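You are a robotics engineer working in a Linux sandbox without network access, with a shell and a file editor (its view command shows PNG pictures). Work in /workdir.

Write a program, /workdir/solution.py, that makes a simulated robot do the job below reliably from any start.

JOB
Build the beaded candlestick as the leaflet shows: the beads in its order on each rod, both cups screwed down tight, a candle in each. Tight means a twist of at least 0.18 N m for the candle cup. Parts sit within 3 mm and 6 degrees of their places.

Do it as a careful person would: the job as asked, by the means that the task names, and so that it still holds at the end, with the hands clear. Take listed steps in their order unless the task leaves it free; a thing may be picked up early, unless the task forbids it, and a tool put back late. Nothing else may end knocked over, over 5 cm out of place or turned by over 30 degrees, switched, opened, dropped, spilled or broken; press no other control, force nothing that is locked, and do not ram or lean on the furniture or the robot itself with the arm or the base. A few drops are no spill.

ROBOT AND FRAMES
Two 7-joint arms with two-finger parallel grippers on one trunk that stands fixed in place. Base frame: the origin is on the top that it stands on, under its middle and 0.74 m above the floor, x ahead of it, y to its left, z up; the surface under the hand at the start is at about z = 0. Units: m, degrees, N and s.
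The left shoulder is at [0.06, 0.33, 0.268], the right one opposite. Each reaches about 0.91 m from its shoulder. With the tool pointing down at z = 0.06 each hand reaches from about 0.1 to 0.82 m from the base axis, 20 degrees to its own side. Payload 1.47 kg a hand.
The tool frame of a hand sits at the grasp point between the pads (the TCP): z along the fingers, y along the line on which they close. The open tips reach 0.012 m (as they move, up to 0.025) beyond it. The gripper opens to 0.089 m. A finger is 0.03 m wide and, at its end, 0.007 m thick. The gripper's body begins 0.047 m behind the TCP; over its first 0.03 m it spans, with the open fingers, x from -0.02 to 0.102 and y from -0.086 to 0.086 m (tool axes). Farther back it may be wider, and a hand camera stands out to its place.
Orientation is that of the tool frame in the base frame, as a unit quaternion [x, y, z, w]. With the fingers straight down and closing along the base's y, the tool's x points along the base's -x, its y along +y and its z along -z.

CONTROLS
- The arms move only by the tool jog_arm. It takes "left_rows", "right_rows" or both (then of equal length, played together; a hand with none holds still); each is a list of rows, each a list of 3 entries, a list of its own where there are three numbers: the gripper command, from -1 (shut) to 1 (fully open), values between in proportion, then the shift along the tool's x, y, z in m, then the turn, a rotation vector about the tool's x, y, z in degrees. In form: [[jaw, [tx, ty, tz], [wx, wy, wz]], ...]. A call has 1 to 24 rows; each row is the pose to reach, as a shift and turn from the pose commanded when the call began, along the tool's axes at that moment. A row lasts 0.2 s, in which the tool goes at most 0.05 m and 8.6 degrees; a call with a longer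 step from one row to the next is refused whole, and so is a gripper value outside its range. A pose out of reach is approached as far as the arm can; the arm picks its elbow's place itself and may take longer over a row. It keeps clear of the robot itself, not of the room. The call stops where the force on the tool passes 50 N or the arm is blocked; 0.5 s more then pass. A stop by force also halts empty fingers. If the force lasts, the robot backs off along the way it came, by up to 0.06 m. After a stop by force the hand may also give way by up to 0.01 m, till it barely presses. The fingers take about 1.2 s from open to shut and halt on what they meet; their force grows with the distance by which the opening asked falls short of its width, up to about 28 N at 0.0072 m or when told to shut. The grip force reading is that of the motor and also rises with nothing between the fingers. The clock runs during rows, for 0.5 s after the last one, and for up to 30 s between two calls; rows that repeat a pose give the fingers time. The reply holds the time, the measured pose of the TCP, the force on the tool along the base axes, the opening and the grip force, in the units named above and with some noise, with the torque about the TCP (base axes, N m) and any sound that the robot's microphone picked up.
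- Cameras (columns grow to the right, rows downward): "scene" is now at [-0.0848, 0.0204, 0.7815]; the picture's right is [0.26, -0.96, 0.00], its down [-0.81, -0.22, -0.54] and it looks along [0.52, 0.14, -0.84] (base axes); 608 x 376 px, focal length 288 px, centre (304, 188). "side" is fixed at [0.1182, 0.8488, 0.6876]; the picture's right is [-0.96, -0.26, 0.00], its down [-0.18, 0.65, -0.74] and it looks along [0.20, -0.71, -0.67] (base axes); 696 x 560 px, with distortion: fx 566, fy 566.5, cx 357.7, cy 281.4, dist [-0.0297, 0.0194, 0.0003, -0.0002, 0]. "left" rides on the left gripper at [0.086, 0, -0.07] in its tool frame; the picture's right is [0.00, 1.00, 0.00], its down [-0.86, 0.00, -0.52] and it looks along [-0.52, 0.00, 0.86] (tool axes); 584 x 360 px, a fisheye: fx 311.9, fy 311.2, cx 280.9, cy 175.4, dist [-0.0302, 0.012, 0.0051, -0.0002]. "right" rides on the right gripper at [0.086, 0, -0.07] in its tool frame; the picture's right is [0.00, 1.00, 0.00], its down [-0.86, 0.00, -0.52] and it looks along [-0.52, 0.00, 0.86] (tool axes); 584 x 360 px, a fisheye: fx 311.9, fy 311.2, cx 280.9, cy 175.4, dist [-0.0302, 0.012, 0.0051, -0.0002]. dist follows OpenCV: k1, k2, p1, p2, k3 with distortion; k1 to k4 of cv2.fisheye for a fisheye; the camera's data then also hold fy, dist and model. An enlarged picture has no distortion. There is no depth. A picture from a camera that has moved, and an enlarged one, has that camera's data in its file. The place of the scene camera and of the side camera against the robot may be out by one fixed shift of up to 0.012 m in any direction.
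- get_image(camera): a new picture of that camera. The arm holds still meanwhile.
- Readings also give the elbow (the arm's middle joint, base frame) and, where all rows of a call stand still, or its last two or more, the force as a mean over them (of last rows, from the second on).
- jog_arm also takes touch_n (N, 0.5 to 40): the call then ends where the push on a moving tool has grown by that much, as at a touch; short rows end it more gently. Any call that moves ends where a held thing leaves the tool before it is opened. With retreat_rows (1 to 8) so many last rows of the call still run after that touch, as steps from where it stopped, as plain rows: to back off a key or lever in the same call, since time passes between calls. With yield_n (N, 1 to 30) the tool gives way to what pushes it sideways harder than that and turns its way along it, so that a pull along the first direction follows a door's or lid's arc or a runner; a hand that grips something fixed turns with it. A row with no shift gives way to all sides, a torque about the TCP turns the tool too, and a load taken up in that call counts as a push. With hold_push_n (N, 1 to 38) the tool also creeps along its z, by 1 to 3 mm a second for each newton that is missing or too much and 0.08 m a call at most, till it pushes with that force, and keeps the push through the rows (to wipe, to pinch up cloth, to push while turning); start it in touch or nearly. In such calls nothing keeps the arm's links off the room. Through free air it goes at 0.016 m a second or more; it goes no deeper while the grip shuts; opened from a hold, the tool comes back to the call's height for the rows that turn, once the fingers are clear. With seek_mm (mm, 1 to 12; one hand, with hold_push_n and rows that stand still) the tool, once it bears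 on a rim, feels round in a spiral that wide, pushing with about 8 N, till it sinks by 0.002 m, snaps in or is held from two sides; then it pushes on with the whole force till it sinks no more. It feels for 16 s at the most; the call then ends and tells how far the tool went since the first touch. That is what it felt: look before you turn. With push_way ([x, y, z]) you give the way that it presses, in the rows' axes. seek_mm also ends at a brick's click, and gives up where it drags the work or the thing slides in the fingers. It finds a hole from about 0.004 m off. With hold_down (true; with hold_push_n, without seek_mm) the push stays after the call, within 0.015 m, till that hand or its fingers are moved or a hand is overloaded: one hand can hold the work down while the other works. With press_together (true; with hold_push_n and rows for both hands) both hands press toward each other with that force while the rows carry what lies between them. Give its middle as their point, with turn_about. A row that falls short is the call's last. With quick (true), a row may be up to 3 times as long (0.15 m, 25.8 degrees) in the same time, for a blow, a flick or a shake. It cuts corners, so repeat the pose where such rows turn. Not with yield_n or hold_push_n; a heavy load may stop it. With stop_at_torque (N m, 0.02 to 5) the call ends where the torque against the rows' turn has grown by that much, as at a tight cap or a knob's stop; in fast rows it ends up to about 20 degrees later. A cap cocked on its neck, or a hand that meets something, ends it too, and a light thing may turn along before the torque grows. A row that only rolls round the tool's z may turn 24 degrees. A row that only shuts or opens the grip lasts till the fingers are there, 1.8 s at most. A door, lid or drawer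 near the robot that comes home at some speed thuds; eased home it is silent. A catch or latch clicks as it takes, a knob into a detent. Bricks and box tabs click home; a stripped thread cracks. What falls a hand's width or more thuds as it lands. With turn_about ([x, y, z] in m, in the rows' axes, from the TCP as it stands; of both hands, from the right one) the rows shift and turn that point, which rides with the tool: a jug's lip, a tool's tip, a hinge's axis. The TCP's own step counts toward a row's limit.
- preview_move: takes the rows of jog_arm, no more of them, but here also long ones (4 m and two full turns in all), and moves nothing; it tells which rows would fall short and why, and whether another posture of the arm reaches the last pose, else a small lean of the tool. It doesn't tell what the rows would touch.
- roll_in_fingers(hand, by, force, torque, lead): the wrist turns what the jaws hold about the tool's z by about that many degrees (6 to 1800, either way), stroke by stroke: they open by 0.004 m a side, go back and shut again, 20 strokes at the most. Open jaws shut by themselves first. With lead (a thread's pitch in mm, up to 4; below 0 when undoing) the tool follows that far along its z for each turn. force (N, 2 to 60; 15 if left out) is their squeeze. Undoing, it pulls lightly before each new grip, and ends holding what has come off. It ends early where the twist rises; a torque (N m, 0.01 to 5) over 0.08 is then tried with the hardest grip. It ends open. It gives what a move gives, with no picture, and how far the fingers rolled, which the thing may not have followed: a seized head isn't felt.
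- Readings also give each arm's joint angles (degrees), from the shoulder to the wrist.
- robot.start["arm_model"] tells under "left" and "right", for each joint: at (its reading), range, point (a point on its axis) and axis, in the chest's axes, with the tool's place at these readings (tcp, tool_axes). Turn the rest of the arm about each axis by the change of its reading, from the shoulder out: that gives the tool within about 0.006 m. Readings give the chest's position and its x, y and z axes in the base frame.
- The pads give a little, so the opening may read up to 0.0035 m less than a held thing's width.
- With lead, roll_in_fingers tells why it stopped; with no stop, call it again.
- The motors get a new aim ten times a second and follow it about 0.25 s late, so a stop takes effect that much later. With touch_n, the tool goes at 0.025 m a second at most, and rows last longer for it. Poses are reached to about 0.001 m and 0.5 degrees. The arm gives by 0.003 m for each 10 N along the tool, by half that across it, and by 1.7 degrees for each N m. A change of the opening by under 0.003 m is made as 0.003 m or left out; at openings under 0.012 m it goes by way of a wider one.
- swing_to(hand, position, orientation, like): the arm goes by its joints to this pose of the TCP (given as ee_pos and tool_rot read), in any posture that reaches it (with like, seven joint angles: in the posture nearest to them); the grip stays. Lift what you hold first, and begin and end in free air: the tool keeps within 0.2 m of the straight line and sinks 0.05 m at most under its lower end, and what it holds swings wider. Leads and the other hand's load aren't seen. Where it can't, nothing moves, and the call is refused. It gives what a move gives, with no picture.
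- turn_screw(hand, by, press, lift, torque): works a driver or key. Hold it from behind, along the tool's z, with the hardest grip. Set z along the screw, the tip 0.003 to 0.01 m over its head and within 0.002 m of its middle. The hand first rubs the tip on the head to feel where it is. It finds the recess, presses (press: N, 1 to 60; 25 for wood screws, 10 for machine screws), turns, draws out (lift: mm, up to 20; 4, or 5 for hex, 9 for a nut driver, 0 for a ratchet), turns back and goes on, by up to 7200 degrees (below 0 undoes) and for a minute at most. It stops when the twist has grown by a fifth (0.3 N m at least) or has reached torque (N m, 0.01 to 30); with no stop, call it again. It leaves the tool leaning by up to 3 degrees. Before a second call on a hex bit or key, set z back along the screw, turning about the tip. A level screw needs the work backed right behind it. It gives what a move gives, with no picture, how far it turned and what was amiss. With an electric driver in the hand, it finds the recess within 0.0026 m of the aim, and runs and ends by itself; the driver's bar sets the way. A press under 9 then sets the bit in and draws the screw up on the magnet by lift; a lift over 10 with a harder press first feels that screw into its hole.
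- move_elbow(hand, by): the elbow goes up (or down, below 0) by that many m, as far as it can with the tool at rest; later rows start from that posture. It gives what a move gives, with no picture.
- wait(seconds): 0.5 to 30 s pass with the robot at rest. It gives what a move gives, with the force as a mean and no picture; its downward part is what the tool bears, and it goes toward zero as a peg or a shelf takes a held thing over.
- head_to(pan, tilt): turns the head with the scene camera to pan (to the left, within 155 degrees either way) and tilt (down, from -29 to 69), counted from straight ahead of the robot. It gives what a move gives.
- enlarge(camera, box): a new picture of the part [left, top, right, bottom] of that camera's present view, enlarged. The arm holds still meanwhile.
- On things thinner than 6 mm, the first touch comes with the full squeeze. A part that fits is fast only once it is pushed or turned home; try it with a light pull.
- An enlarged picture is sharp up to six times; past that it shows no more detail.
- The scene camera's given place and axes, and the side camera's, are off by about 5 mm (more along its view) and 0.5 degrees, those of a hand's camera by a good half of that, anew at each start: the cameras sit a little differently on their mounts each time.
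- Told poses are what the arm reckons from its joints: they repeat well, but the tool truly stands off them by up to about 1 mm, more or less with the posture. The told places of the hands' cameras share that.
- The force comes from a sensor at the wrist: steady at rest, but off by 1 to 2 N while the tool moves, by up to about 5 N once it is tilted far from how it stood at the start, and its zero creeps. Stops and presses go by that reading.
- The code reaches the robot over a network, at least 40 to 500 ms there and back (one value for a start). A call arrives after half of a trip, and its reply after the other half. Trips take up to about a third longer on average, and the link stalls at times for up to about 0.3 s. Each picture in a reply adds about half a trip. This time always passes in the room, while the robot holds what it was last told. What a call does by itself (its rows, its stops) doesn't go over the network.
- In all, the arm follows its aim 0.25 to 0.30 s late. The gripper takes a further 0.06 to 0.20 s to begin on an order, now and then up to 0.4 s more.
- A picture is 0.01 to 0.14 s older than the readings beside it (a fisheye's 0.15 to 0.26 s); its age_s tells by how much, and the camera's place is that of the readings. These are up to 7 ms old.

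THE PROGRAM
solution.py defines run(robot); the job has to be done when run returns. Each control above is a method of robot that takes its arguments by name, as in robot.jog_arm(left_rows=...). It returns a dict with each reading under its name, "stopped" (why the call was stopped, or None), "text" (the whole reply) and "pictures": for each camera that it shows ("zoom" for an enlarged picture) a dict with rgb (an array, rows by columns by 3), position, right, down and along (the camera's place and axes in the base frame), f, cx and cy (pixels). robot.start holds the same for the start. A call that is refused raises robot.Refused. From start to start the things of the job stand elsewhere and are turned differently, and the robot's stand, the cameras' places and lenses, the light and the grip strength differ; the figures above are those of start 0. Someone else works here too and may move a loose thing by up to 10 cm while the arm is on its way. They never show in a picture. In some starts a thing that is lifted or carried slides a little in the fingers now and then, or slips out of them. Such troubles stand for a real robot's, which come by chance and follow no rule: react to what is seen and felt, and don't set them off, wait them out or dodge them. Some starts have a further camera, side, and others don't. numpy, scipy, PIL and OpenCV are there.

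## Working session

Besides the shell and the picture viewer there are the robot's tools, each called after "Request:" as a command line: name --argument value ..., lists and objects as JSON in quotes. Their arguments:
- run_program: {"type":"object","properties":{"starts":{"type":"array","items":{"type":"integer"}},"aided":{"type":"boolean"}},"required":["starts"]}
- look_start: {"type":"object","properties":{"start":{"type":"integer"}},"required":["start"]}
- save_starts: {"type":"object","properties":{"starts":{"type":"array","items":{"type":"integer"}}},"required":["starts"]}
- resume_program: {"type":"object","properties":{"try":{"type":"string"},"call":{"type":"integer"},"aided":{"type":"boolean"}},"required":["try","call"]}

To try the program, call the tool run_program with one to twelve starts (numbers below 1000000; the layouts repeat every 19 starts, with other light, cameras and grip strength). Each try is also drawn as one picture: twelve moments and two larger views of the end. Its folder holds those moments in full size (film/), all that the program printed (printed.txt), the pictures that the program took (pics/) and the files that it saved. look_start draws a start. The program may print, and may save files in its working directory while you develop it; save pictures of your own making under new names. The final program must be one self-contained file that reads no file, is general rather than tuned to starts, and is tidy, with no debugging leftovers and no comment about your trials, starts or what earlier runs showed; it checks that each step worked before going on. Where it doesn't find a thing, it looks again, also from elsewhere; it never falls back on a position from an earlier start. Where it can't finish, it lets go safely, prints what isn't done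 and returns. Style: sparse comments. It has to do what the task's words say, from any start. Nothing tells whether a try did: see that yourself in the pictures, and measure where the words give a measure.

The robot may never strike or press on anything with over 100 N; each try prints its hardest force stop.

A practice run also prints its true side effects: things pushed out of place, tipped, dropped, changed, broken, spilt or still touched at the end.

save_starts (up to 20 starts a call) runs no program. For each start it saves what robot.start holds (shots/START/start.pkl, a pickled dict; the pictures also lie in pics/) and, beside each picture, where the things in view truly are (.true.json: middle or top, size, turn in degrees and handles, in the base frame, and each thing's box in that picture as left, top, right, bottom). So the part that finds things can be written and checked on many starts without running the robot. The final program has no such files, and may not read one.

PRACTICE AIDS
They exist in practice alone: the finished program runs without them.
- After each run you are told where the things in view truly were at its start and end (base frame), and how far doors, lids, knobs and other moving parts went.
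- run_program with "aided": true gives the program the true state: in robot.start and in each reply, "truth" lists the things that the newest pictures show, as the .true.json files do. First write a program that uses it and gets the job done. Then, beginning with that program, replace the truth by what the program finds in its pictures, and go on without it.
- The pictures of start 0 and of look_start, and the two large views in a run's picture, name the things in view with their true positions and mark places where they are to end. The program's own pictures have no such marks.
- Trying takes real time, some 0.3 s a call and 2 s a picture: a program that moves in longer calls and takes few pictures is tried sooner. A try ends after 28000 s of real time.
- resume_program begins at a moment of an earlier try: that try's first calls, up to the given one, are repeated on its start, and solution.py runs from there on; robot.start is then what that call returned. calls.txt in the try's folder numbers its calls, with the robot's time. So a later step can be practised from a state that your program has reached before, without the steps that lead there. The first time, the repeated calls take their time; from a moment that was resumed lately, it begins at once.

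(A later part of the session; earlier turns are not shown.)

```bash
cd /workdir && cat src/60_plan.py src/40_shapes.py
```

```text
# ---------------------------------------------------------------- choosing grasps

LEANS = np.arange(-90, 51, 10)
SIGHT_LEAN = -46
GRIP_HEIGHTS = {DISH: (0.004,), CUP: (0.007,), CANDLE: (0.018, 0.006, -0.006, -0.018)}
PAD_OFFSETS = (-0.0122, -0.011, -0.008, -0.004, 0, 0.004, 0.008, 0.011, 0.0122)
PAD_DEPTHS = (0.016, 0.012, 0.009, 0.007, 0.0055, 0.0045, 0.0036)
FINGER_PLAY = 0.004

Grasp = namedtuple("Grasp", "cost part p R lift hold widths style")
Style = namedtuple("Style", "placer rise slant play least")
Approach = namedtuple("Approach", "cost hand q high low R")


class Hold:
    """A part between the fingers, in the tool's frame; play is how far its axis may have been misjudged (degrees)."""

    def __init__(self, kind, at, axis, play=3.0):
        self.kind, self.at, self.axis, self.play = kind, at, axis, play
        self.taken, self.failures = (at, axis), 0

    @property
    def key(self):
        return tuple(np.round(np.r_[self.at * 10, self.axis], 2))

    @property
    def bottom(self):
        return self.at + self.kind.bottom * self.axis

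    @property
    def hull(self):
        return self.at + self.kind.hull @ frame_on(self.axis).T

    @property
    def balls(self):
        reach = max(self.kind.height / 2 - 0.6 * self.kind.radius, 0)
        return as_balls(self.at + np.linspace(-reach, reach, 6)[:, None] * self.axis, 1.08 * self.kind.radius)

    @property
    def boxes(self):
        skin = self.at + self.kind.skin @ frame_on(self.axis).T
        slices = np.array_split(skin[skin[:, 0].argsort()], 4)
        low, high = np.array([piece.min(0) for piece in slices]), np.array([piece.max(0) for piece in slices])
        middles, halves = hand_boxes(2 * self.kind.radius)
        return np.vstack([middles, (low + high) / 2]), np.vstack([halves, (high - low) / 2 + 0.001])

    @property
    def releasing(self):
        return hand_boxes(2 * (self.kind.radius + FINGER_PLAY), 2 * self.kind.radius)


def turn_between(a, b):
    """The least rotation that takes one direction to another."""
    normal = np.cross(a, b)
    return Rotation.from_rotvec(unit(normal) * math.atan2(np.linalg.norm(normal), a @ b)).as_matrix()


def away_from_robot(at, slant):
    """The way up from a place; near one of the robot's feet it leans outward."""
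    outward = (at - FEET) * (1, 1, 0)
    return UP + slant * np.interp(np.linalg.norm(outward, axis=1), (0.13, 0.21), (1, 0)) @ unit(outward)


def grip_widths(kind, axis):
    """The least and the most that a part may measure between the fingers, for its axis in the tool's frame."""
    if abs(axis[1]) < 0.15:
        return 2 * kind.radius, 2 * kind.radius
    if abs(axis[1]) > 0.98:
        return kind.height, kind.height + 0.003
    return min(kind.height, 2 * kind.radius), 2 * kind.size


def grasp_options(part, space, style):
    """Grasps that stay above the ground, with what they cost before clearance counts. They close across the part's axis
    and come from its top; those without a placer only serve to move it, and need do neither."""
    kind, away, rough, options = part.kind, away_from_robot(part.at, style.slant), not style.placer, []
    frames = [(part.axis, False)] + [(-part.axis, False)] * (kind.is_bead or rough)
    if rough and (kind.is_bead or kind is CUP) and abs(part.axis[2]) < 0.99:
        frames.append((UP, True))
    for (up, any_way), lean in product(frames, LEANS):
        spots = np.array(list(product((0,) if any_way else GRIP_HEIGHTS.get(kind, (0,)), PAD_OFFSETS, PAD_DEPTHS)))
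        margin = np.minimum(0.0147 - np.abs(spots[:, 1]), spots[:, 2] - 0.001)
        spot_cost = 1.6 * (np.maximum(0.009 - margin, 0) / 0.0055) ** 2 + 4 * np.abs(spots[:, 1]) - 10 * spots[:, 2]
        spot_cost += 60 * np.maximum(-0.006 - spots[:, 0], 0) + 0.8 * abs(math.sin(math.radians(lean - SIGHT_LEAN)))
        side = unit(np.cross(UP if not any_way else part.axis, up) + (1e-6, 0, 0))
        R = np.stack([side, np.cross(up, side), up], 1) @ about(2, np.radians(np.arange(0, 360, 15))) @ tool_down(0, lean)
        for R in R[(R[:, 2, 2] < -0.3) & (np.abs(R[:, 2, 1]) < 0.55)]:
            axis = (up if kind.is_bead and not any_way else part.axis) @ R
            widths = grip_widths(kind, axis)
            corners = pad_corners(widths, style.play)
            middles = np.column_stack([spots[:, 1], 0 * margin, tip_reach(widths[0]) - spots[:, 2]]) - spots[:, :1] * axis
            p, lowest = part.at - middles @ R.T, corners[np.argsort(corners @ R[2])[:24]] @ R.T
            clear = (space.ground_gap(p[:, None] + lowest).min(1) > 0.0002).reshape(-1, len(PAD_DEPTHS))
            cost = spot_cost + 1.5 * abs(R[2, 1]) + abs(math.sin(2 * math.asin(0.99 * axis[1]))) + 0.4 * any_way
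            lift = away - R[:, 1] * (away @ R[:, 1])
            for i in (len(PAD_DEPTHS) * np.arange(len(clear)) + clear.argmax(1))[clear.any(1)]:
                options.append(Grasp(cost[i], part, p[i], R, lift / max(lift[2], 0.4), Hold(kind, middles[i], axis), widths, style))
    return options


@cache
def closing_boxes(widths, play):
    return hand_boxes(widths[1] + 2 * play, widths[0])


@cache
def pad_corners(widths, play):
    return box_corners(closing_boxes(widths, play))


def with_clearance(grasps, space):
    """Those of one part's grasps that the hand can come down to, with a cost for tight ones."""
    kept = []
    for widths in {grasp.widths for grasp in grasps}:
        group = [grasp for grasp in grasps if grasp.widths == widths]
        part, style = group[0].part, group[0].style
        boxes, gap = closing_boxes(widths, style.play), np.full(len(group), 1.0)
        p, R, lift = (np.array(column) for column in zip(*(grasp[2:5] for grasp in group)))
        for rise in (0, 0.012, 0.006, 0.019, 0.028, 0.04, 0.06):
            rows = np.flatnonzero(gap > style.least)
            if len(rows):
                at = p[rows] + rise * lift[rows]
                own = boxes_to_balls(at, R[rows], (boxes[0][4:], boxes[1][4:]), part.balls)
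                gap[rows] = np.minimum.reduce([gap[rows], space.hand_gap(at, R[rows], boxes, 0.01), np.where(own > 0, 1, -1)])
        kept += [grasp._replace(cost=grasp.cost + 1.2 * (max(0.006 - g, 0) / 0.006) ** 2)
                 for grasp, g in zip(group, gap) if g > style.least]
    return kept


def approach(space, low, R, shift, boxes, near):
    """A posture at a shift from a tool pose from which the arm comes straight to it, or None."""
    high = low + shift
    for q, cost in zip(*ranked_postures(space, high, R, boxes, near)):
        end, share = follow_line(space, q, low, R, boxes)
        if share == 1:
            return Approach(cost + 20 * max(0.02 - space.arm_gap(end[None], boxes)[0], 0), space.hand, q, high, low, R)
    return None


class Placer:
    """Finds how a hand lowers a held part onto one rod."""

    def __init__(self, stand, rod, spaces, near, margin=0.0005):
        self.stand, self.rod, self.spaces, self.near, self.margin = stand, rod, spaces, near, margin
        self.mouth, self.seat = stand.mouth(rod), stand.seats(rod)[-1]
        self.own, self.hover = stand.balls(rod), stand.top + 0.025
        self.postures, self.depths, self.plans = {}, {}, {}

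    def tcp(self, hold, R, z):
        """Where the tool is with the part's bottom over the mouth at heights z."""
        return self.mouth * (1, 1, 0) + np.multiply.outer(z, UP) - R @ hold.bottom

    def heights(self, kind):
        """The heights of the part's bottom from where it may first be let go down to where it is home."""
        if kind is CUP:
            return np.array([self.mouth[2] - CUP_ENTRY - 0.002])
        first = max(self.mouth[2] - (0.014 if kind is CANDLE else 0.025), self.seat + 0.005)
        return np.linspace(first, self.seat + 0.001, int((first - self.seat) / 0.004) + 2)

    def fall_cost(self, kind, z):
        fall = z - self.heights(kind)[-1]
        return 5 * fall + 25 * max(fall - 0.06, 0)

    def least(self, kind, z):
        """The gap to keep; only the way in, which can't be spared, may be tighter."""
        return np.where(z < self.heights(kind)[0] - 1e-6, 0.002, self.margin)

    def deepest(self, hold):
        """How low the part gets before the hand meets this rod or its beads, or None."""
        if hold.key not in self.depths:
            R, z = frame_on(hold.axis).T, self.heights(hold.kind)
            clear = np.cumprod(boxes_to_balls(self.tcp(hold, R, z), R, hold.releasing, self.own) > self.least(hold.kind, z))
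            self.depths[hold.key] = z[clear.sum() - 1] if clear[0] else None
        return self.depths[hold.key]

    def ranked(self, hand, hold):
        if (hand, hold.key[3:]) not in self.postures:
            found = []
            for R in about(2, np.radians(np.arange(0, 360, 20))) @ frame_on(hold.axis).T:
                q, cost = ranked_postures(self.spaces[hand], self.tcp(hold, R, self.hover), R, hold.boxes, self.near[hand])
                found += [(c + self.stand.reluctance(hand, R), posture, R) for c, posture in zip(cost[:3], q)]
            self.postures[hand, hold.key[3:]] = sorted(found, key=lambda option: option[0])
        return self.postures[hand, hold.key[3:]]

    def lowest(self, hand, hold, q, R, start):
        """How low the part gets from a posture that holds it at a height over the mouth; None if not low enough."""
        space, deepest = self.spaces[hand], self.deepest(hold)
        if deepest is None:
            return None
        z = np.linspace(start, deepest, int((start - deepest) / 0.012) + 2)
        p = self.tcp(hold, R, z)
        need = np.minimum(0.007, boxes_to_balls(p, R, hold.releasing, self.own) - 1e-5)
        last = max(np.cumprod(space.hand_gap(p, R, hold.releasing, 0.005) > need).sum() - 1, 0)
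        lowest = start + (z[last] - start) * follow_line(space, q, p[last], R, hold.boxes)[1]
        return lowest if lowest < self.heights(hold.kind)[0] + 1e-6 else None

    def plan(self, hand, hold):
        """The best approach, or None; its low end is where the part is let go."""
        if (hand, hold.key) not in self.plans:
            best, deepest = None, self.deepest(hold)
            for cost, q, R in self.ranked(hand, hold) if deepest else ():
                if best and 0.4 * cost + self.fall_cost(hold.kind, deepest) > best.cost - 0.05:
                    break
                lowest = self.lowest(hand, hold, q, R, self.hover)
                if lowest and (not best or 0.4 * cost + self.fall_cost(hold.kind, lowest) < best.cost):
                    best = Approach(0.4 * cost + self.fall_cost(hold.kind, lowest), hand, q,
                                    self.tcp(hold, R, self.hover), self.tcp(hold, R, lowest), R)
            self.plans[hand, hold.key] = best
        return self.plans[hand, hold.key]


def choose_grasp(parts, spaces_without, near, style):
    """The best grasp on any of the parts and the approach to it, or None."""
    placer, spaces = style.placer, {part: spaces_without(part) for part in parts}
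    options = [grasp._replace(cost=grasp.cost + part.reluctance(grasp))
               for part in parts for grasp in grasp_options(part, spaces[part][None], style)]
    options.sort(key=lambda grasp: grasp.cost)
    best, best_cost, reaches = None, np.inf, {}
    for start in range(0, len(options), 200):
        if options[start].cost + 0.9 > best_cost:
            break
        chunk = []
        for part in parts:
            own = [grasp for grasp in options[start:start + 200] if grasp.part is part]
            chunk += with_clearance(own, spaces[part][None])
        if placer:
            chunk = [grasp for grasp in chunk if placer.deepest(grasp.hold)]
        fall = [placer.fall_cost(grasp.hold.kind, placer.deepest(grasp.hold)) if placer else 0 for grasp in chunk]
        for extra, grasp in sorted(zip(fall, chunk), key=lambda pair: pair[0] + pair[1].cost):
            if grasp.cost + extra + 0.7 > best_cost:
                break
            for hand in HANDS:
                key, space = (hand, grasp.part, grasp.R.tobytes()), spaces[grasp.part][hand]
                if key not in reaches:
                    boxes, shift = closing_boxes(grasp.widths, style.play), style.rise * grasp.lift
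                    free = space.hand_gap(np.linspace(grasp.p, grasp.p + shift, 12), grasp.R, boxes, 0.01).min() > style.least
                    reaches[key] = free and approach(space, grasp.p, grasp.R, shift, boxes, near[hand])
                down = reaches[key]
                if not down or grasp.cost + extra + 0.4 * down.cost + 0.2 > best_cost:
                    continue
                onto = placer.plan(hand, grasp.hold) if placer else down._replace(cost=0)
                if onto and grasp.cost + 0.4 * down.cost + onto.cost < best_cost:
                    best, best_cost = (grasp, down), grasp.cost + 0.4 * down.cost + onto.cost
    return best


def visible_share(p, R, boxes, balls, targets):
    """For the tool at n places, the share of the target points that its camera sees past the hand and the balls."""
    local = (targets - p[:, None]) @ R
    rays = MOUNT_AT + (local - MOUNT_AT)[:, :, None] * np.linspace(0.15, 0.95, 28)[:, None]
    gap = reduce(np.minimum, (box_distance(np.moveaxis(rays, -1, 0), *box) for box in list(zip(*boxes))[:11]))
    for ball in balls:
        gap = np.minimum(gap, np.linalg.norm(rays - ball[:3], axis=-1) - ball[3])
    pixel = fisheye_pixel(local)
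    return ((gap.min(-1) > 0.002) & (np.abs(pixel - (292, 180)) < (200, 160)).all(-1)).mean(1)


# ---------------------------------------------------------------- shapes

def circles(rings, count):
    """Points round the z axis for each (radius, height), and their directions."""
    angle = (np.arange(count) + 0.5) * 2 * np.pi / count
    r, z = np.reshape(rings, (-1, 2)).T[:, :, None]
    c, s = np.cos(angle) + 0 * r, np.sin(angle) + 0 * r
    return np.stack([r * c, r * s, z + 0 * c], -1).reshape(-1, 3), np.stack([-s, c, 0 * c], -1).reshape(-1, 3)


class Shape:
    """A turned thing. Each list holds (radius, height) in mm from its middle: the outer wall as convex pieces
    from the bottom up, the inner wall from the top down, and the edges that show as rings."""

    POINTS = 64

    def __init__(self, pieces, inner, rims, goes_on=False):
        self.goes_on = goes_on
        self.pieces = [0.001 * np.array(piece, float) for piece in pieces]
        self.rims = 0.001 * np.array(rims, float)
        self.outer = np.vstack(self.pieces)
        self.radius, (self.bottom, self.top) = self.outer[:, 0].max(), self.outer[[0, -1], 1]
        self.size = np.linalg.norm(self.outer, axis=1).max()
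        self.solid = np.zeros((1200, 300), np.uint8)
        profile = np.vstack([self.outer, 0.001 * np.array(inner, float)])
        cv2.fillPoly(self.solid, [np.round(self.cell(*profile.T)).astype(np.int32)], 1)
        self.solid = cv2.erode(self.solid, np.ones((3, 3), np.uint8))
        self.tables, self.hull = {}, circles(self.outer, 16)[0]
        wall = np.vstack([(0, self.bottom), self.outer, (0, self.top)])
        run = np.r_[0, np.cumsum(np.linalg.norm(np.diff(wall, axis=0), axis=1))]
        rings = np.stack([np.interp(np.arange(0.002, run[-1], 0.004), run, v) for v in wall.T], 1)
        self.skin = np.vstack([circles(ring, int(ring[0] * 2 * np.pi / 0.005) + 1)[0] for ring in rings])

    @staticmethod
    def cell(r, z):
        return np.stack([r * 1e4, z * 1e4 + 600], -1)

    def seen_from(self, eye):
        """Evenly spread points and directions of the edges that show from a place, and their whole length."""
        sight = frame_on(unit(eye))

        def flat(points):
            c = (points - eye) @ sight
            return c[:, :2] * np.linalg.norm(eye) / -c[:, 2:]

        points, ways = [], []
        for piece in self.pieces:
            cloud = circles(piece, 72)[0]
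            loop = cloud[cv2.convexHull(np.float32(flat(cloud)), returnPoints=False).ravel()]
            loop = np.vstack([loop, loop[:1]])
            run = np.r_[0, np.cumsum(np.linalg.norm(np.diff(flat(loop), axis=0), axis=1))]
            line = np.stack([np.interp(np.arange(0, run[-1], 0.0007), run, v) for v in loop.T], 1)
            points.append(line)
            ways.append(unit(np.roll(line, -1, 0) - np.roll(line, 1, 0)))
        for rim in self.rims:
            ring, way = circles(rim, int(rim[0] * 2 * np.pi / 0.0007) + 4)
            apart = np.linalg.norm(flat(ring)[:, None] - flat(np.vstack(points)), axis=2).min(1) > 0.0007
            points.append(ring[apart])
            ways.append(way[apart])
        points, ways = np.vstack(points), np.vstack(ways)
        ray = points[:, None] + unit(eye - points)[:, None] * np.geomspace(0.0006, 2 * self.size, 30)[:, None]
        shown = ~sample(self.solid, self.cell(np.hypot(ray[..., 0], ray[..., 1]), ray[..., 2]), True).any(1)
        shown &= ~(self.goes_on & (points[:, 2] < self.bottom + 1e-5))
        points, ways = points[shown], ways[shown]
        run = np.cumsum(np.linalg.norm(flat(points + 0.0007 * ways) - flat(points), axis=1))
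        pick = np.searchsorted(run, (np.arange(self.POINTS) + 0.5) * run[-1] / self.POINTS)
        return points[pick], ways[pick], run[-1]

    def edges(self, view, at, axis):
        """Points, directions and whole length of the edges in a view, for one or many poses."""
        sight = view.at - at
        distance = min((0.12, 0.2, 0.4), key=lambda d: abs(d - np.linalg.norm(sight.reshape(-1, 3)[0])))
        if distance not in self.tables:
            table = [self.seen_from(distance * np.array([math.sin(e), 0, math.cos(e)]))
                     for e in np.radians(np.arange(1.5, 180, 3))]
            self.tables[distance] = [np.array(column) for column in zip(*table)]
        row = np.degrees(np.arccos(np.clip((unit(sight) * axis).sum(-1), -1, 1))) // 3
        y = unit(np.cross(axis, sight + 1e-7))
        R = np.stack(np.broadcast_arrays(np.cross(y, axis), y, axis), -2)
        points, ways, length = (column[np.minimum(row, 59).astype(int)] for column in self.tables[distance])
        return at[..., None, :] + points @ R, ways @ R, length

    def outline(self, view, at, R):
        return self.edges(view, at, R[:, 2])[:2]

    def depth_below(self, axis):
        """How far the lowest point lies under the middle."""
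        up = axis[..., 2:]
        return (self.outer[:, 0] * np.sqrt(np.maximum(1 - up ** 2, 0)) - self.outer[:, 1] * up).max(-1)


class Kind(Shape):
    """A sort of part: how many there are, and the ranges of its brightness, redness, yellowness and goldness."""

    def __init__(self, name, count, colour, *profile):
        super().__init__(*profile)
        self.name, self.count, self.colour = name, count, np.array(colour, np.float32)
        self.height, self.is_bead = -2 * self.bottom, name.endswith("bead")


def bead(radius, height, bulge, shoulder):
    t, end = np.sin(np.linspace(-np.pi / 2, np.pi / 2, 15)), height / 2
    hole = [(4.55, end), (3.45, end - 1.1), (3.45, 1.1 - end), (4.55, -end)]
    return [np.stack([radius - bulge * t ** 2 - shoulder * t ** 8, t * end], 1)], hole, hole


ANY = (-9, 9)
BRASS = [ANY, (-0.15, 0.6), ANY, (0.45, 9)]
SPACER = Kind("spacer bead", 4, [(-9, -0.5), (-0.25, 0.35), (-9, 0.35), ANY], *bead(9.45, 12, 1.0, 0.3))
ROUND = Kind("round bead", 3, [ANY, (-9, -0.3), ANY, ANY], *bead(13.75, 24, 4.6, 1.0))
DISC = Kind("disc bead", 3, [(-0.4, 9), (-0.2, 0.2), (-9, 0.2), ANY], *bead(12.9, 12, 2.15, 0.65))
BARREL = Kind("barrel bead", 2, [ANY, (0.38, 9), (0.5, 9), ANY], *bead(11.9, 28, 2.5, 0.3))
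SMALL = Kind("small bead", 2, [ANY, (0.5, 9), ANY, (-9, -0.4)], *bead(11.35, 19, 3.2, 0.8))
DISH = Kind("dish", 2, BRASS, [[(9, -5), (24, -1), (27.5, 5)]], [(25.9, 5), (23, 0), (3.55, 0), (3.55, -5)],
            [(27.5, 5), (25.9, 5), (23, 0), (3.55, 0), (3.55, -5), (9, -5)])
CUP = Kind("cup", 2, BRASS, [[(9, -17.6), (9, -8.3)], [(9, -8.3), (13.35, -3.6), (13.35, 17.6)]],
           [(12.1, 17.6), (11, 16.2), (11, -2.6), (0, -2.6), (0, -8), (3, -8), (3, -17.6)],
           [(13.35, 17.6), (12.1, 17.6), (11, 16.2), (11, -2.6), (13.35, -3.6), (9, -17.6), (3, -17.6)])
CANDLE = Kind("candle", 2, [ANY, (-0.15, 0.38), ANY, (0.27, 0.5)],
              [[(10.5, -37.5), (10.5, 30), (2, 37.5)], [(0.6, 37.5), (0.6, 43.5)]], [(0, 43.5), (0, -37.5)],
              [(10.5, -37.5)])
KINDS = (ROUND, SMALL, BARREL, SPACER, DISC, DISH, CUP, CANDLE)
ROD_ENDS = [Shape([[(2.87, -bare), (2.87, -1.4), (1.95, 0)]], [(0, 0), (0, -bare)], [(1.95, 0), (2.87, -1.4)], goes_on=True)
            for bare in (22, 11, 6)]
```

```bash
cd /workdir && cat src/45_find.py
```

```text
# ---------------------------------------------------------------- finding things

BOARD_HALF, BOARD_TOP = (0.095, 0.13), 0.009
PLATE_HALF, PLATE_TOP = (0.09, 0.0375), 0.014
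CELL = 0.0025
TABLE = np.moveaxis(np.mgrid[0.02:0.62:CELL, -0.5:0.74:CELL, 0:1][..., 0], 0, -1)


def grid(span, step):
    """Level shifts up to a span."""
    count = int(span / step)
    return step * np.mgrid[-count:count + 1, -count:count + 1, 0:1].reshape(3, -1).T


def wall_place(views, across, along, axis):
    """Where the grey top gives way to a warmer wall, or None."""
    points = np.zeros((len(across), len(along), 3))
    points[..., axis], points[..., 1 - axis] = across[:, None], along
    values = np.hstack([np.where(v.shows(points), v.tones(points, 1.0)[..., 1:].sum(-1), np.nan) for v in views])
    known = np.isfinite(values).sum(1) > 8
    if known.sum() < 24:
        return None
    rise = np.convolve(np.nanmedian(values[known], 1), np.repeat([1, -1], 10) / 10, "valid")
    return across[known][rise.argmax() + 10] if rise.max() > 0.03 else None


def side_wall(views):
    return wall_place(views, np.arange(-0.38, -0.68, -0.002), np.arange(0.2, 0.55, 0.004), 1)


def back_wall(views, side):
    return wall_place(views, np.arange(0.5, 0.86, 0.002), np.r_[side + 0.05:side + 0.36:0.004, 0.56:0.72:0.004], 0)


def find_leaflet(views, near, span, step):
    """The middle and yaw of the leaflet's front edge, by the paper being brighter than what lies round it."""
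    side, rise = np.array([0, Room.LEAFLET_HALF, 0]), 0.6 * Room.LEAFLET_RISE
    points, ways = segments(np.array([(side + rise, side), (side, -side), (-side, rise - side)]), 0.012)
    inward = 0.8 * step * np.cross(unit(np.cross(rise, side)), ways)
    shifts = np.mgrid[-span[0]:span[0]:step, -span[1]:span[1]:step, 0:1].reshape(3, -1).T
    views = [view for view in views if view.shows(near + points).any()]
    found = []
    for yaw in np.radians(np.arange(-8, 8.1, 1.0)):
        pairs = near + shifts[:, None, None] + np.array([points + inward, points - inward]) @ about(2, yaw).T
        total, seen = 0.0, 8
        for view in views:
            shown, bright = view.shows(pairs).all(1), view.tones(pairs, 1.5)[..., 0]
            total, seen = total + (shown * np.tanh(5 * (bright[:, 0] - bright[:, 1]))).sum(1), seen + shown.sum(1)
        score = total / seen - 1.2 * np.linalg.norm(shifts, axis=1) - 0.3 * abs(yaw)
        found.append((score.max(), near + shifts[score.argmax()], yaw))
    return max(found, key=lambda guess: guess[0])[1:]


def level_map(views, z, value):
    """The mean over the views of value(view, points) on the table's grid at heights z, and how many views show each cell."""
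    points = TABLE + np.multiply.outer(z + 0 * TABLE[..., 0], UP)
    total, seen = np.zeros(TABLE.shape[:2], complex), np.zeros(TABLE.shape[:2])
    for view in views:
        shown = view.shows(points)
        if shown.any():
            total[shown] += value(view, points[shown])
            seen += shown
    return total / np.maximum(seen, 1), seen


def slab_guesses(views, half, top, taken, count):
    """The best places for a flat box's outline, by edges that don't belong to the slabs already taken."""
    def lines(view, points):
        blur = view.blur_for(view.at * (1, 1, 0), 0.001)
        strengths = [view.edge(*view.normals(points, about(2, a)[:, 0]), blur) for a in np.arange(4) * np.pi / 4]
        field = np.dot(np.transpose(strengths), (1, 1j, -1, -1j))
        return field / (np.abs(field) + 0.06)

    field, _ = level_map(views, top, lines)
    for slab in taken:
        field[slab.outside(TABLE) < 0.006] = 0
    reach = int(np.hypot(*half) / CELL) + 2
    yaws, scores = np.radians(np.arange(-90, 90, 2.0)), []
    for yaw in yaws:
        points, ways = Slab((0, 0), yaw, half, top).rim(CELL / 2)
        kernel = np.zeros((2 * reach + 1,) * 2, np.float32)
        np.add.at(kernel, tuple(np.round(points[:, :2] / CELL).astype(int).T + reach), np.round((ways @ about(2, yaw))[:, 0] ** 2) * 2 - 1)
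        scores.append(cv2.filter2D(np.float32((field * np.exp(-2j * yaw)).real), -1, kernel / len(points), borderType=cv2.BORDER_CONSTANT))
    scores, slabs = np.array(scores), []
    for _ in range(count):
        k, i, j = np.unravel_index(scores.argmax(), scores.shape)
        slabs.append(fit_slab(views, Slab(TABLE[i, j, :2], yaws[k], half, top), (0.003, 0.002, 0.0012)))
        slabs[-1].score = scores[k, i, j]
        scores[:, slabs[-1].outside(TABLE) < 0.6 * min(half)] = 0
    return slabs


def fit_slab(views, slab, reaches):
    points, ways = Slab((0, 0), 0, slab.half, slab.top).rim(0.004)

    def outline(view, at, R):
        rim = at + points @ R.T
        facing = (np.cross(ways, UP) @ R.T * (view.at - rim)).sum(1) > 0
        return rim - np.outer(facing, slab.top * UP), ways @ R.T

    fit = Fit(views, outline, np.r_[slab.middle, 0], about(2, slab.yaw), (0.004, 0.004, 1e-4, 1e-4, 1e-4, 0.04),
              reaches, (0.0005, 0.001))
    return Slab(fit.at[:2], math.atan2(fit.R[1, 0], fit.R[0, 0]), slab.half, slab.top)


def ground(slabs, points):
    """The height of what lies under the points."""
    return np.max([0 * points[..., 0]] + [slab.top * (slab.outside(points) < 0) for slab in slabs], 0)


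def directions(tilts, step):
    """Unit vectors at the given tilts from the vertical, about a step apart (degrees)."""
    found = []
    for tilt in np.radians(tilts):
        yaws = np.linspace(0, 2 * np.pi, max(round(360 * math.sin(tilt) / step), 1), endpoint=False)
        found.append(about(2, yaws) @ (math.sin(tilt), 0, math.cos(tilt)))
    return np.vstack(found)


def likely_axes(kind):
    if kind.is_bead:
        axes = directions((0, 45, 90), 40)
        return axes[(axes[:, 2] > 0.1) | (axes[:, 1] > -0.01)]
    return {DISH: directions((0, 24, 180), 18), CUP: directions((0, 90, 180), 24), CANDLE: directions((0, 90), 10)}[kind]


def all_axes(kind):
    if kind.is_bead:
        axes = directions(np.arange(0, 91, 18), 20)
        return axes[(axes[:, 2] > 0.1) | (axes[:, 1] > -0.01)]
    if kind is DISH:
        return directions((0, 10, 20, 30, 160, 180), 11)
    return directions((0, 20, 65, 78, 90, 102, 115, 180), 14) if kind is CUP else directions((0, 8, 80, 90, 100), 8)


def resting_height(kind, slabs, at, axis):
    skin = kind.skin @ frame_on(axis).T
    skin = skin[skin[:, 2] < skin[:, 2].min() + 0.014]
    lowest = skin[skin[:, 2].argmin()] * (1, 1, 0) - kind.depth_below(axis) * UP
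    skin = np.vstack([lowest, skin[::len(skin) // 60 + 1]])
    return (ground(slabs, at[..., None, :] + skin) - skin[:, 2]).max(-1)


def colour_match(kind, view, points, leeway=0.0):
    tone = view.tones(points, 2.2) - view.grey
    tone = np.concatenate([tone, tone[..., 2:] - tone[..., 1:2]], -1)
    inside = np.minimum(tone - kind.colour[:, 0], kind.colour[:, 1] - tone) / (0.3, 0.1, 0.1, 0.08)
    return np.clip(inside.min(-1) + 0.5 + leeway, 0, 1)


def colour_share(kind, views, at, axis, near):
    """How much of a part's body has its kind's colour; near views get leeway for the hand's shadow."""
    heights = np.linspace(kind.bottom, -kind.bottom, 7)[1:-1]
    radii = 0.72 * np.interp(heights, *kind.outer.T[::-1])
    points = at + circles(np.column_stack([radii, heights]), 10)[0] @ frame_on(axis).T
    return (sum((colour_match(kind, view, points, 1.0 * near) * view.shows(points)).sum() for view in views)
            / (sum(view.shows(points).sum() for view in views) + 5))


def pose_scores(shape, views, at, axes, size):
    """For n poses, the length of outline that lies on edges less that which doesn't, and the share that does."""
    total, found, seen = np.zeros((3, len(at)))
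    for view in views:
        half = np.array(view.rgb.shape[1::-1]) / 2
        rows = np.flatnonzero((np.abs(view.project(at) - half) < 1.12 * half).all(1))
        for part in np.array_split(rows, len(rows) // 3000 + 1) if len(rows) else ():
            points, ways, length = shape.edges(view, at[part], axes[part])
            uv, normal = view.normals(points, ways)
            strength, shown = view.edge(uv, normal, view.blur_for(at[part[0]], size)), sample(view.open, uv, True)
            support = (shown * strength / (strength + 0.15)).mean(-1)
            total[part] += length * (support - 0.25 * shown.mean(-1))
            found[part] += support
            seen[part] += shown.mean(-1)
    return total / (seen + 0.5), found / (seen + 0.15)


class Part:
    def __init__(self, kind, at, axis, edges=0.0, colour=0.0):
        self.kind, self.at, self.axis, self.edges, self.colour = kind, at, axis, edges, colour
        self.balls = as_balls(at + kind.skin @ frame_on(axis).T, 0.0005)
        self.failed, self.seen_closely = [], False

    @property
    def score(self):
        return self.edges * min(self.colour / 0.5, 1) ** 0.7

    def reluctance(self, grasp):
        """What a grasp costs for being in doubt, or like those that failed."""
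        return 0.3 * (not self.seen_closely) + sum(
            0.4 + (np.trace(grasp.R.T @ R) > 2.7) * (1 + (unit(grasp.lift) @ unit(lift) > 0.97)) for R, lift in self.failed)


def locate(kind, views, slabs, at, axes, span, near=False):
    """The part that rests near a place, upright or with its axis near one of the given ones."""
    views = [view for view in views if view.shows(at + kind.hull).any()] or views[:1]
    step, slack, height_error = (0.0013, (0.0003, 0.001), 0.0012) if near else (0.0018, (0.0007, 0.004), 0.001)
    shifts, axes = grid(span, step), np.vstack([UP, axes[axes[:, 2] < 0.999]])
    places = np.array([(at + shifts) * (1, 1, 0) + np.outer(resting_height(kind, slabs, at + shifts, axis), UP) for axis in axes])
    coarse, _ = pose_scores(kind, views, places.reshape(-1, 3), np.repeat(axes, len(shifts), 0), step / 2)
    coarse, fits = coarse.reshape(len(axes), -1), []
    for tried in range(min(5 if near else 4, len(axes))):
        k = coarse.max(1).argmax() if tried else 0
        fit = Fit(views, kind.outline, places[k, coarse[k].argmax()], frame_on(axes[k]),
                  [0.003, 0.003, height_error] + [0.2 if tried else 0.002] * 3, (0.002, 0.0014, 0.001, 0.0007, 0.0005)[:4 + near], slack)
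        length = np.mean([kind.edges(view, fit.at, fit.R[:, 2])[2] for view, _ in fit.shifts])
        steady = not tried or not 0.25 < abs(fit.R[2, 2]) < (0.995 if kind is CUP else 2)
        fits.append((length * (fit.share - 0.25 - (0 if steady else 0.04 if near or kind is DISH else 0.1)), fit))
        alike = axes @ axes[k]
        coarse[(np.abs(alike) if kind.is_bead else alike) > (0.97 if kind is DISH or not tried else 0.9)] = -1
    fit = max(fits, key=lambda pair: pair[0])[1]
    axis = fit.R[:, 2]
    if abs(axis[2]) > math.cos(math.radians(9 if kind.is_bead else 3)):
        axis = UP * (1 if kind.is_bead else np.sign(axis[2]))
    shown = max(view.shows(kind.outline(view, fit.at, fit.R)[0]).mean() for view in views)
    return Part(kind, fit.at, axis, fit.share * min(shown + 0.2, 1), colour_share(kind, views, fit.at, axis, near))


def settled(part, slabs, at):
    """The part at a place, but at its resting height where that is near."""
    rest = resting_height(part.kind, slabs, at, part.axis)
    return Part(part.kind, np.r_[at[:2], rest if abs(rest - at[2]) < 0.003 else at[2]], part.axis, part.edges, part.colour)


def nearby_axes(kind, axis):
    if kind.is_bead or kind is CUP:
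        return all_axes(kind)
    axes = directions((0, 12, 24) if kind is DISH else (0, 7, 14), 10) @ frame_on(axis).T
    return axes if kind is DISH else np.vstack([axes, -axes])


def candidates(kind, views, slabs, free):
    """Possible parts of a kind on the free cells of the table's grid, the most likely first."""
    cells, places, axes, cues = [], [], [], {}
    for axis in likely_axes(kind):
        level = 0.01 if kind.is_bead else round(float(kind.depth_below(axis)), 2)
        if level not in cues:
            cue, _ = level_map(views, ground(slabs, TABLE) + level, lambda view, points: colour_match(kind, view, points))
            cues[level] = cv2.GaussianBlur(cue.real, (0, 0), 0.3 * kind.radius / CELL)
        cue = cues[level] * free
        spots = (cue > 0.22) & (cue > 0.6 * cv2.dilate(cue, np.ones((9, 9))))
        at = TABLE[spots] + np.multiply.outer(ground(slabs, TABLE[spots]) + kind.depth_below(axis), UP)
        cells.append(cue[spots])
        places.append(at)
        axes.append(axis + 0 * at)
    cues, places, axes = (np.concatenate(values) for values in (cells, places, axes))
    length, share = pose_scores(kind, views, places, axes, 0.0012)
    score = (length + 0.02) * share * np.minimum(cues, 0.6)
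    while len(score) and score.max() > 0:
        best = score.argmax()
        yield locate(kind, views, slabs, places[best], nearby_axes(kind, axes[best]), 0.004 if kind.is_bead else 0.0075)
        score[np.linalg.norm((places - places[best])[:, :2], axis=1) < 1.1 * kind.radius] = 0


def overlap(a, b):
    """Whether two parts would take up the same room."""
    cores = [part.at + np.linspace(-1, 1, 7)[:, None] * part.axis * max(part.kind.height / 2 - 0.008, 0) for part in (a, b)]
    apart = np.linalg.norm((cores[0][:, None] - cores[1])[..., :2], axis=2).min()
    return apart < 0.65 * (a.kind.radius + b.kind.radius)


def find_parts(views, slabs, free, wanted, vacant):
    """Up to the wanted number of each kind, the surest first; those that a close look didn't find count for less."""
    def busy(view, points):
        xx, _, yy = view.filtered(contrast, view.blur_for(view.at * (1, 1, 0), 0.0012), view.project(points)).T
        return (xx + yy) / (xx + yy + 0.15 ** 2)

    edges, _ = level_map(views, ground(slabs, TABLE) + 0.01, busy)
    guesses = []
    for kind, count in wanted.items():
        near_edges = cv2.GaussianBlur(edges.real, (0, 0), 0.7 * kind.radius / CELL) > 0.08
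        sure = []
        for tried, part in enumerate(candidates(kind, views, slabs, free & near_edges) if count else ()):
            part.edges *= 0.7 ** sum(gone.kind is kind and overlap(gone, part) for gone in vacant)
            guesses.append(part)
            if part.score > 0.55 and not any(overlap(part, known) for known in sure):
                sure.append(part)
            if tried >= count + (1 if len(sure) >= count else 11):
                break
        for part in sure if len(sure) <= count else ():
            free = free & (np.linalg.norm((TABLE - part.at)[..., :2], axis=-1) > kind.radius)
    parts = []
    for part in sorted(guesses, key=lambda part: -part.score):
        if (part.score > 0.2 and sum(p.kind is part.kind for p in parts) < wanted[part.kind]
                and not any(overlap(part, p) for p in parts)):
            parts.append(settled(part, slabs, part.at))
    return parts


def table_tone(views):
    """The bare table's brightness and colour cast in one camera's pictures."""
    points = TABLE[20:180:4, ::4]
    tone = np.vstack([view.tones(points, 1.5)[view.shows(points)] for view in views])
    tone = tone[tone[:, 0] <= max(5.45, np.median(tone[:, 0]))]
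    return np.median(tone[tone[:, 2] <= np.median(tone[:, 2])], 0)


def locate_closely(part, views, slabs):
    """The part as near views show it; where they don't at first, the search is widened."""
    kind = part.kind
    seen = locate(kind, views, slabs, part.at, all_axes(kind), 0.006, near=True)
    if seen.score > 0.5 and np.linalg.norm(seen.at - part.at) < 0.005:
        return seen
    rough = locate(kind, views, slabs, part.at, likely_axes(kind), 0.02)
    again = [locate(kind, views, slabs, guess.at, all_axes(kind), 0.004, near=True) for guess in (seen, rough)]
    return max([seen] + again, key=lambda guess: guess.score)


def locate_held(hold, views):
    """Where a held part sits in the fingers, and the share of its outline found. A bead is too small to show its distance."""
    kind, views, (at, axis) = hold.kind, [view.in_hand() for view in views], hold.taken
    sight = unit(at - MOUNT_AT)
    frame = np.stack([np.cross((0, 1, 0), sight), (0, 1, 0), sight], 1)
    across, along = np.mgrid[-0.012:0.0121:0.0005, -0.008:0.0081:0.004].reshape(2, -1)
    places = at + np.outer(across, frame[:, 0]) + np.outer(along, sight)
    sideways = (0, -5, 5, -10, 10, -15, 15) if kind.is_bead else (0,)
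    axes = np.array([about(1, math.radians(a)) @ unit(axis + (0, math.radians(b), 0))
                     for b, a in product(sideways, (0, *range(-45, 46, 5)))])
    doubt = np.minimum(angle_between(axes, axis) / hold.play, 4) / 20
    support = pose_scores(kind, views, np.tile(places, (len(axes), 1)), np.repeat(axes, len(places), 0), 0.0004)[1]
    support, fits = support.reshape(len(axes), -1) - 6 * np.abs(across) - 6 * np.abs(along), []
    for k in (0, *np.argsort(doubt / 3 - support.max(1))[:6]):
        i = support[k].argmax()
        fit = Fit(views, kind.outline, places[i], frame_on(axes[k]), (0.001, 0.0005, 1e-5, 0.02, 0.02, 0.02),
                  (0.001, 0.0006, 0.0004, 0.0003), (1e-5, 0.002), frame)
        farther = 0 if kind.is_bead else 0.65 * (along[i] + fit.shifts[0][1] @ sight)
        fits.append((fit.share - doubt[k] - 8 * abs(across[i]), fit.at + (farther - along[i]) * sight, fit.R[:, 2], fit.share))
    best = max(fits, key=lambda fit: fit[0])
    note("held", "across %.1f along %.1f turn %.0f" % (1000 * (best[1] - at) @ frame[:, 0], 1000 * (best[1] - at) @ sight, angle_between(best[2], axis)), "%.2f vs %.2f" % (best[3], fits[0][3]))
    return max(fits, key=lambda fit: fit[0])[1:]


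def locate_upright(shape, views, at, span):
    """The fit of an upright shape near a place."""
    shifts, fits = grid(span, 0.0005), []
    support = pose_scores(shape, views, at + shifts, UP + 0 * shifts, 0.0003)[1] - 4 * np.linalg.norm(shifts, axis=1)
    for _ in range(4):
        shift = shifts[support.argmax()]
        fits.append(Fit(views, shape.outline, at + shift, np.eye(3), (0.002, 0.002, 0.0008, 0.01, 0.01, 0.01),
                        (0.0009, 0.0006, 0.0004, 0.0003), (0.0001, 0.0005)))
        support[np.linalg.norm(shifts - shift, axis=1) < 0.0008] = -1
    return max(fits, key=lambda fit: fit.share - 4 * np.linalg.norm(fit.at - at))


def sits_at(part, views):
    """Whether an upright part shows near its place. Brass mirrors too much to be told by its colour."""
    fit = locate_upright(part.kind, views, part.at, 0.007)
    colour = 1 if part.kind in (DISH, CUP) else colour_share(part.kind, views, fit.at, UP, True)
    note("confirm", (fit.at - part.at) * 1000, "%.2f %.2f" % (fit.share, colour))
    return fit.share > 0.28 and fit.share * colour > 0.15
```

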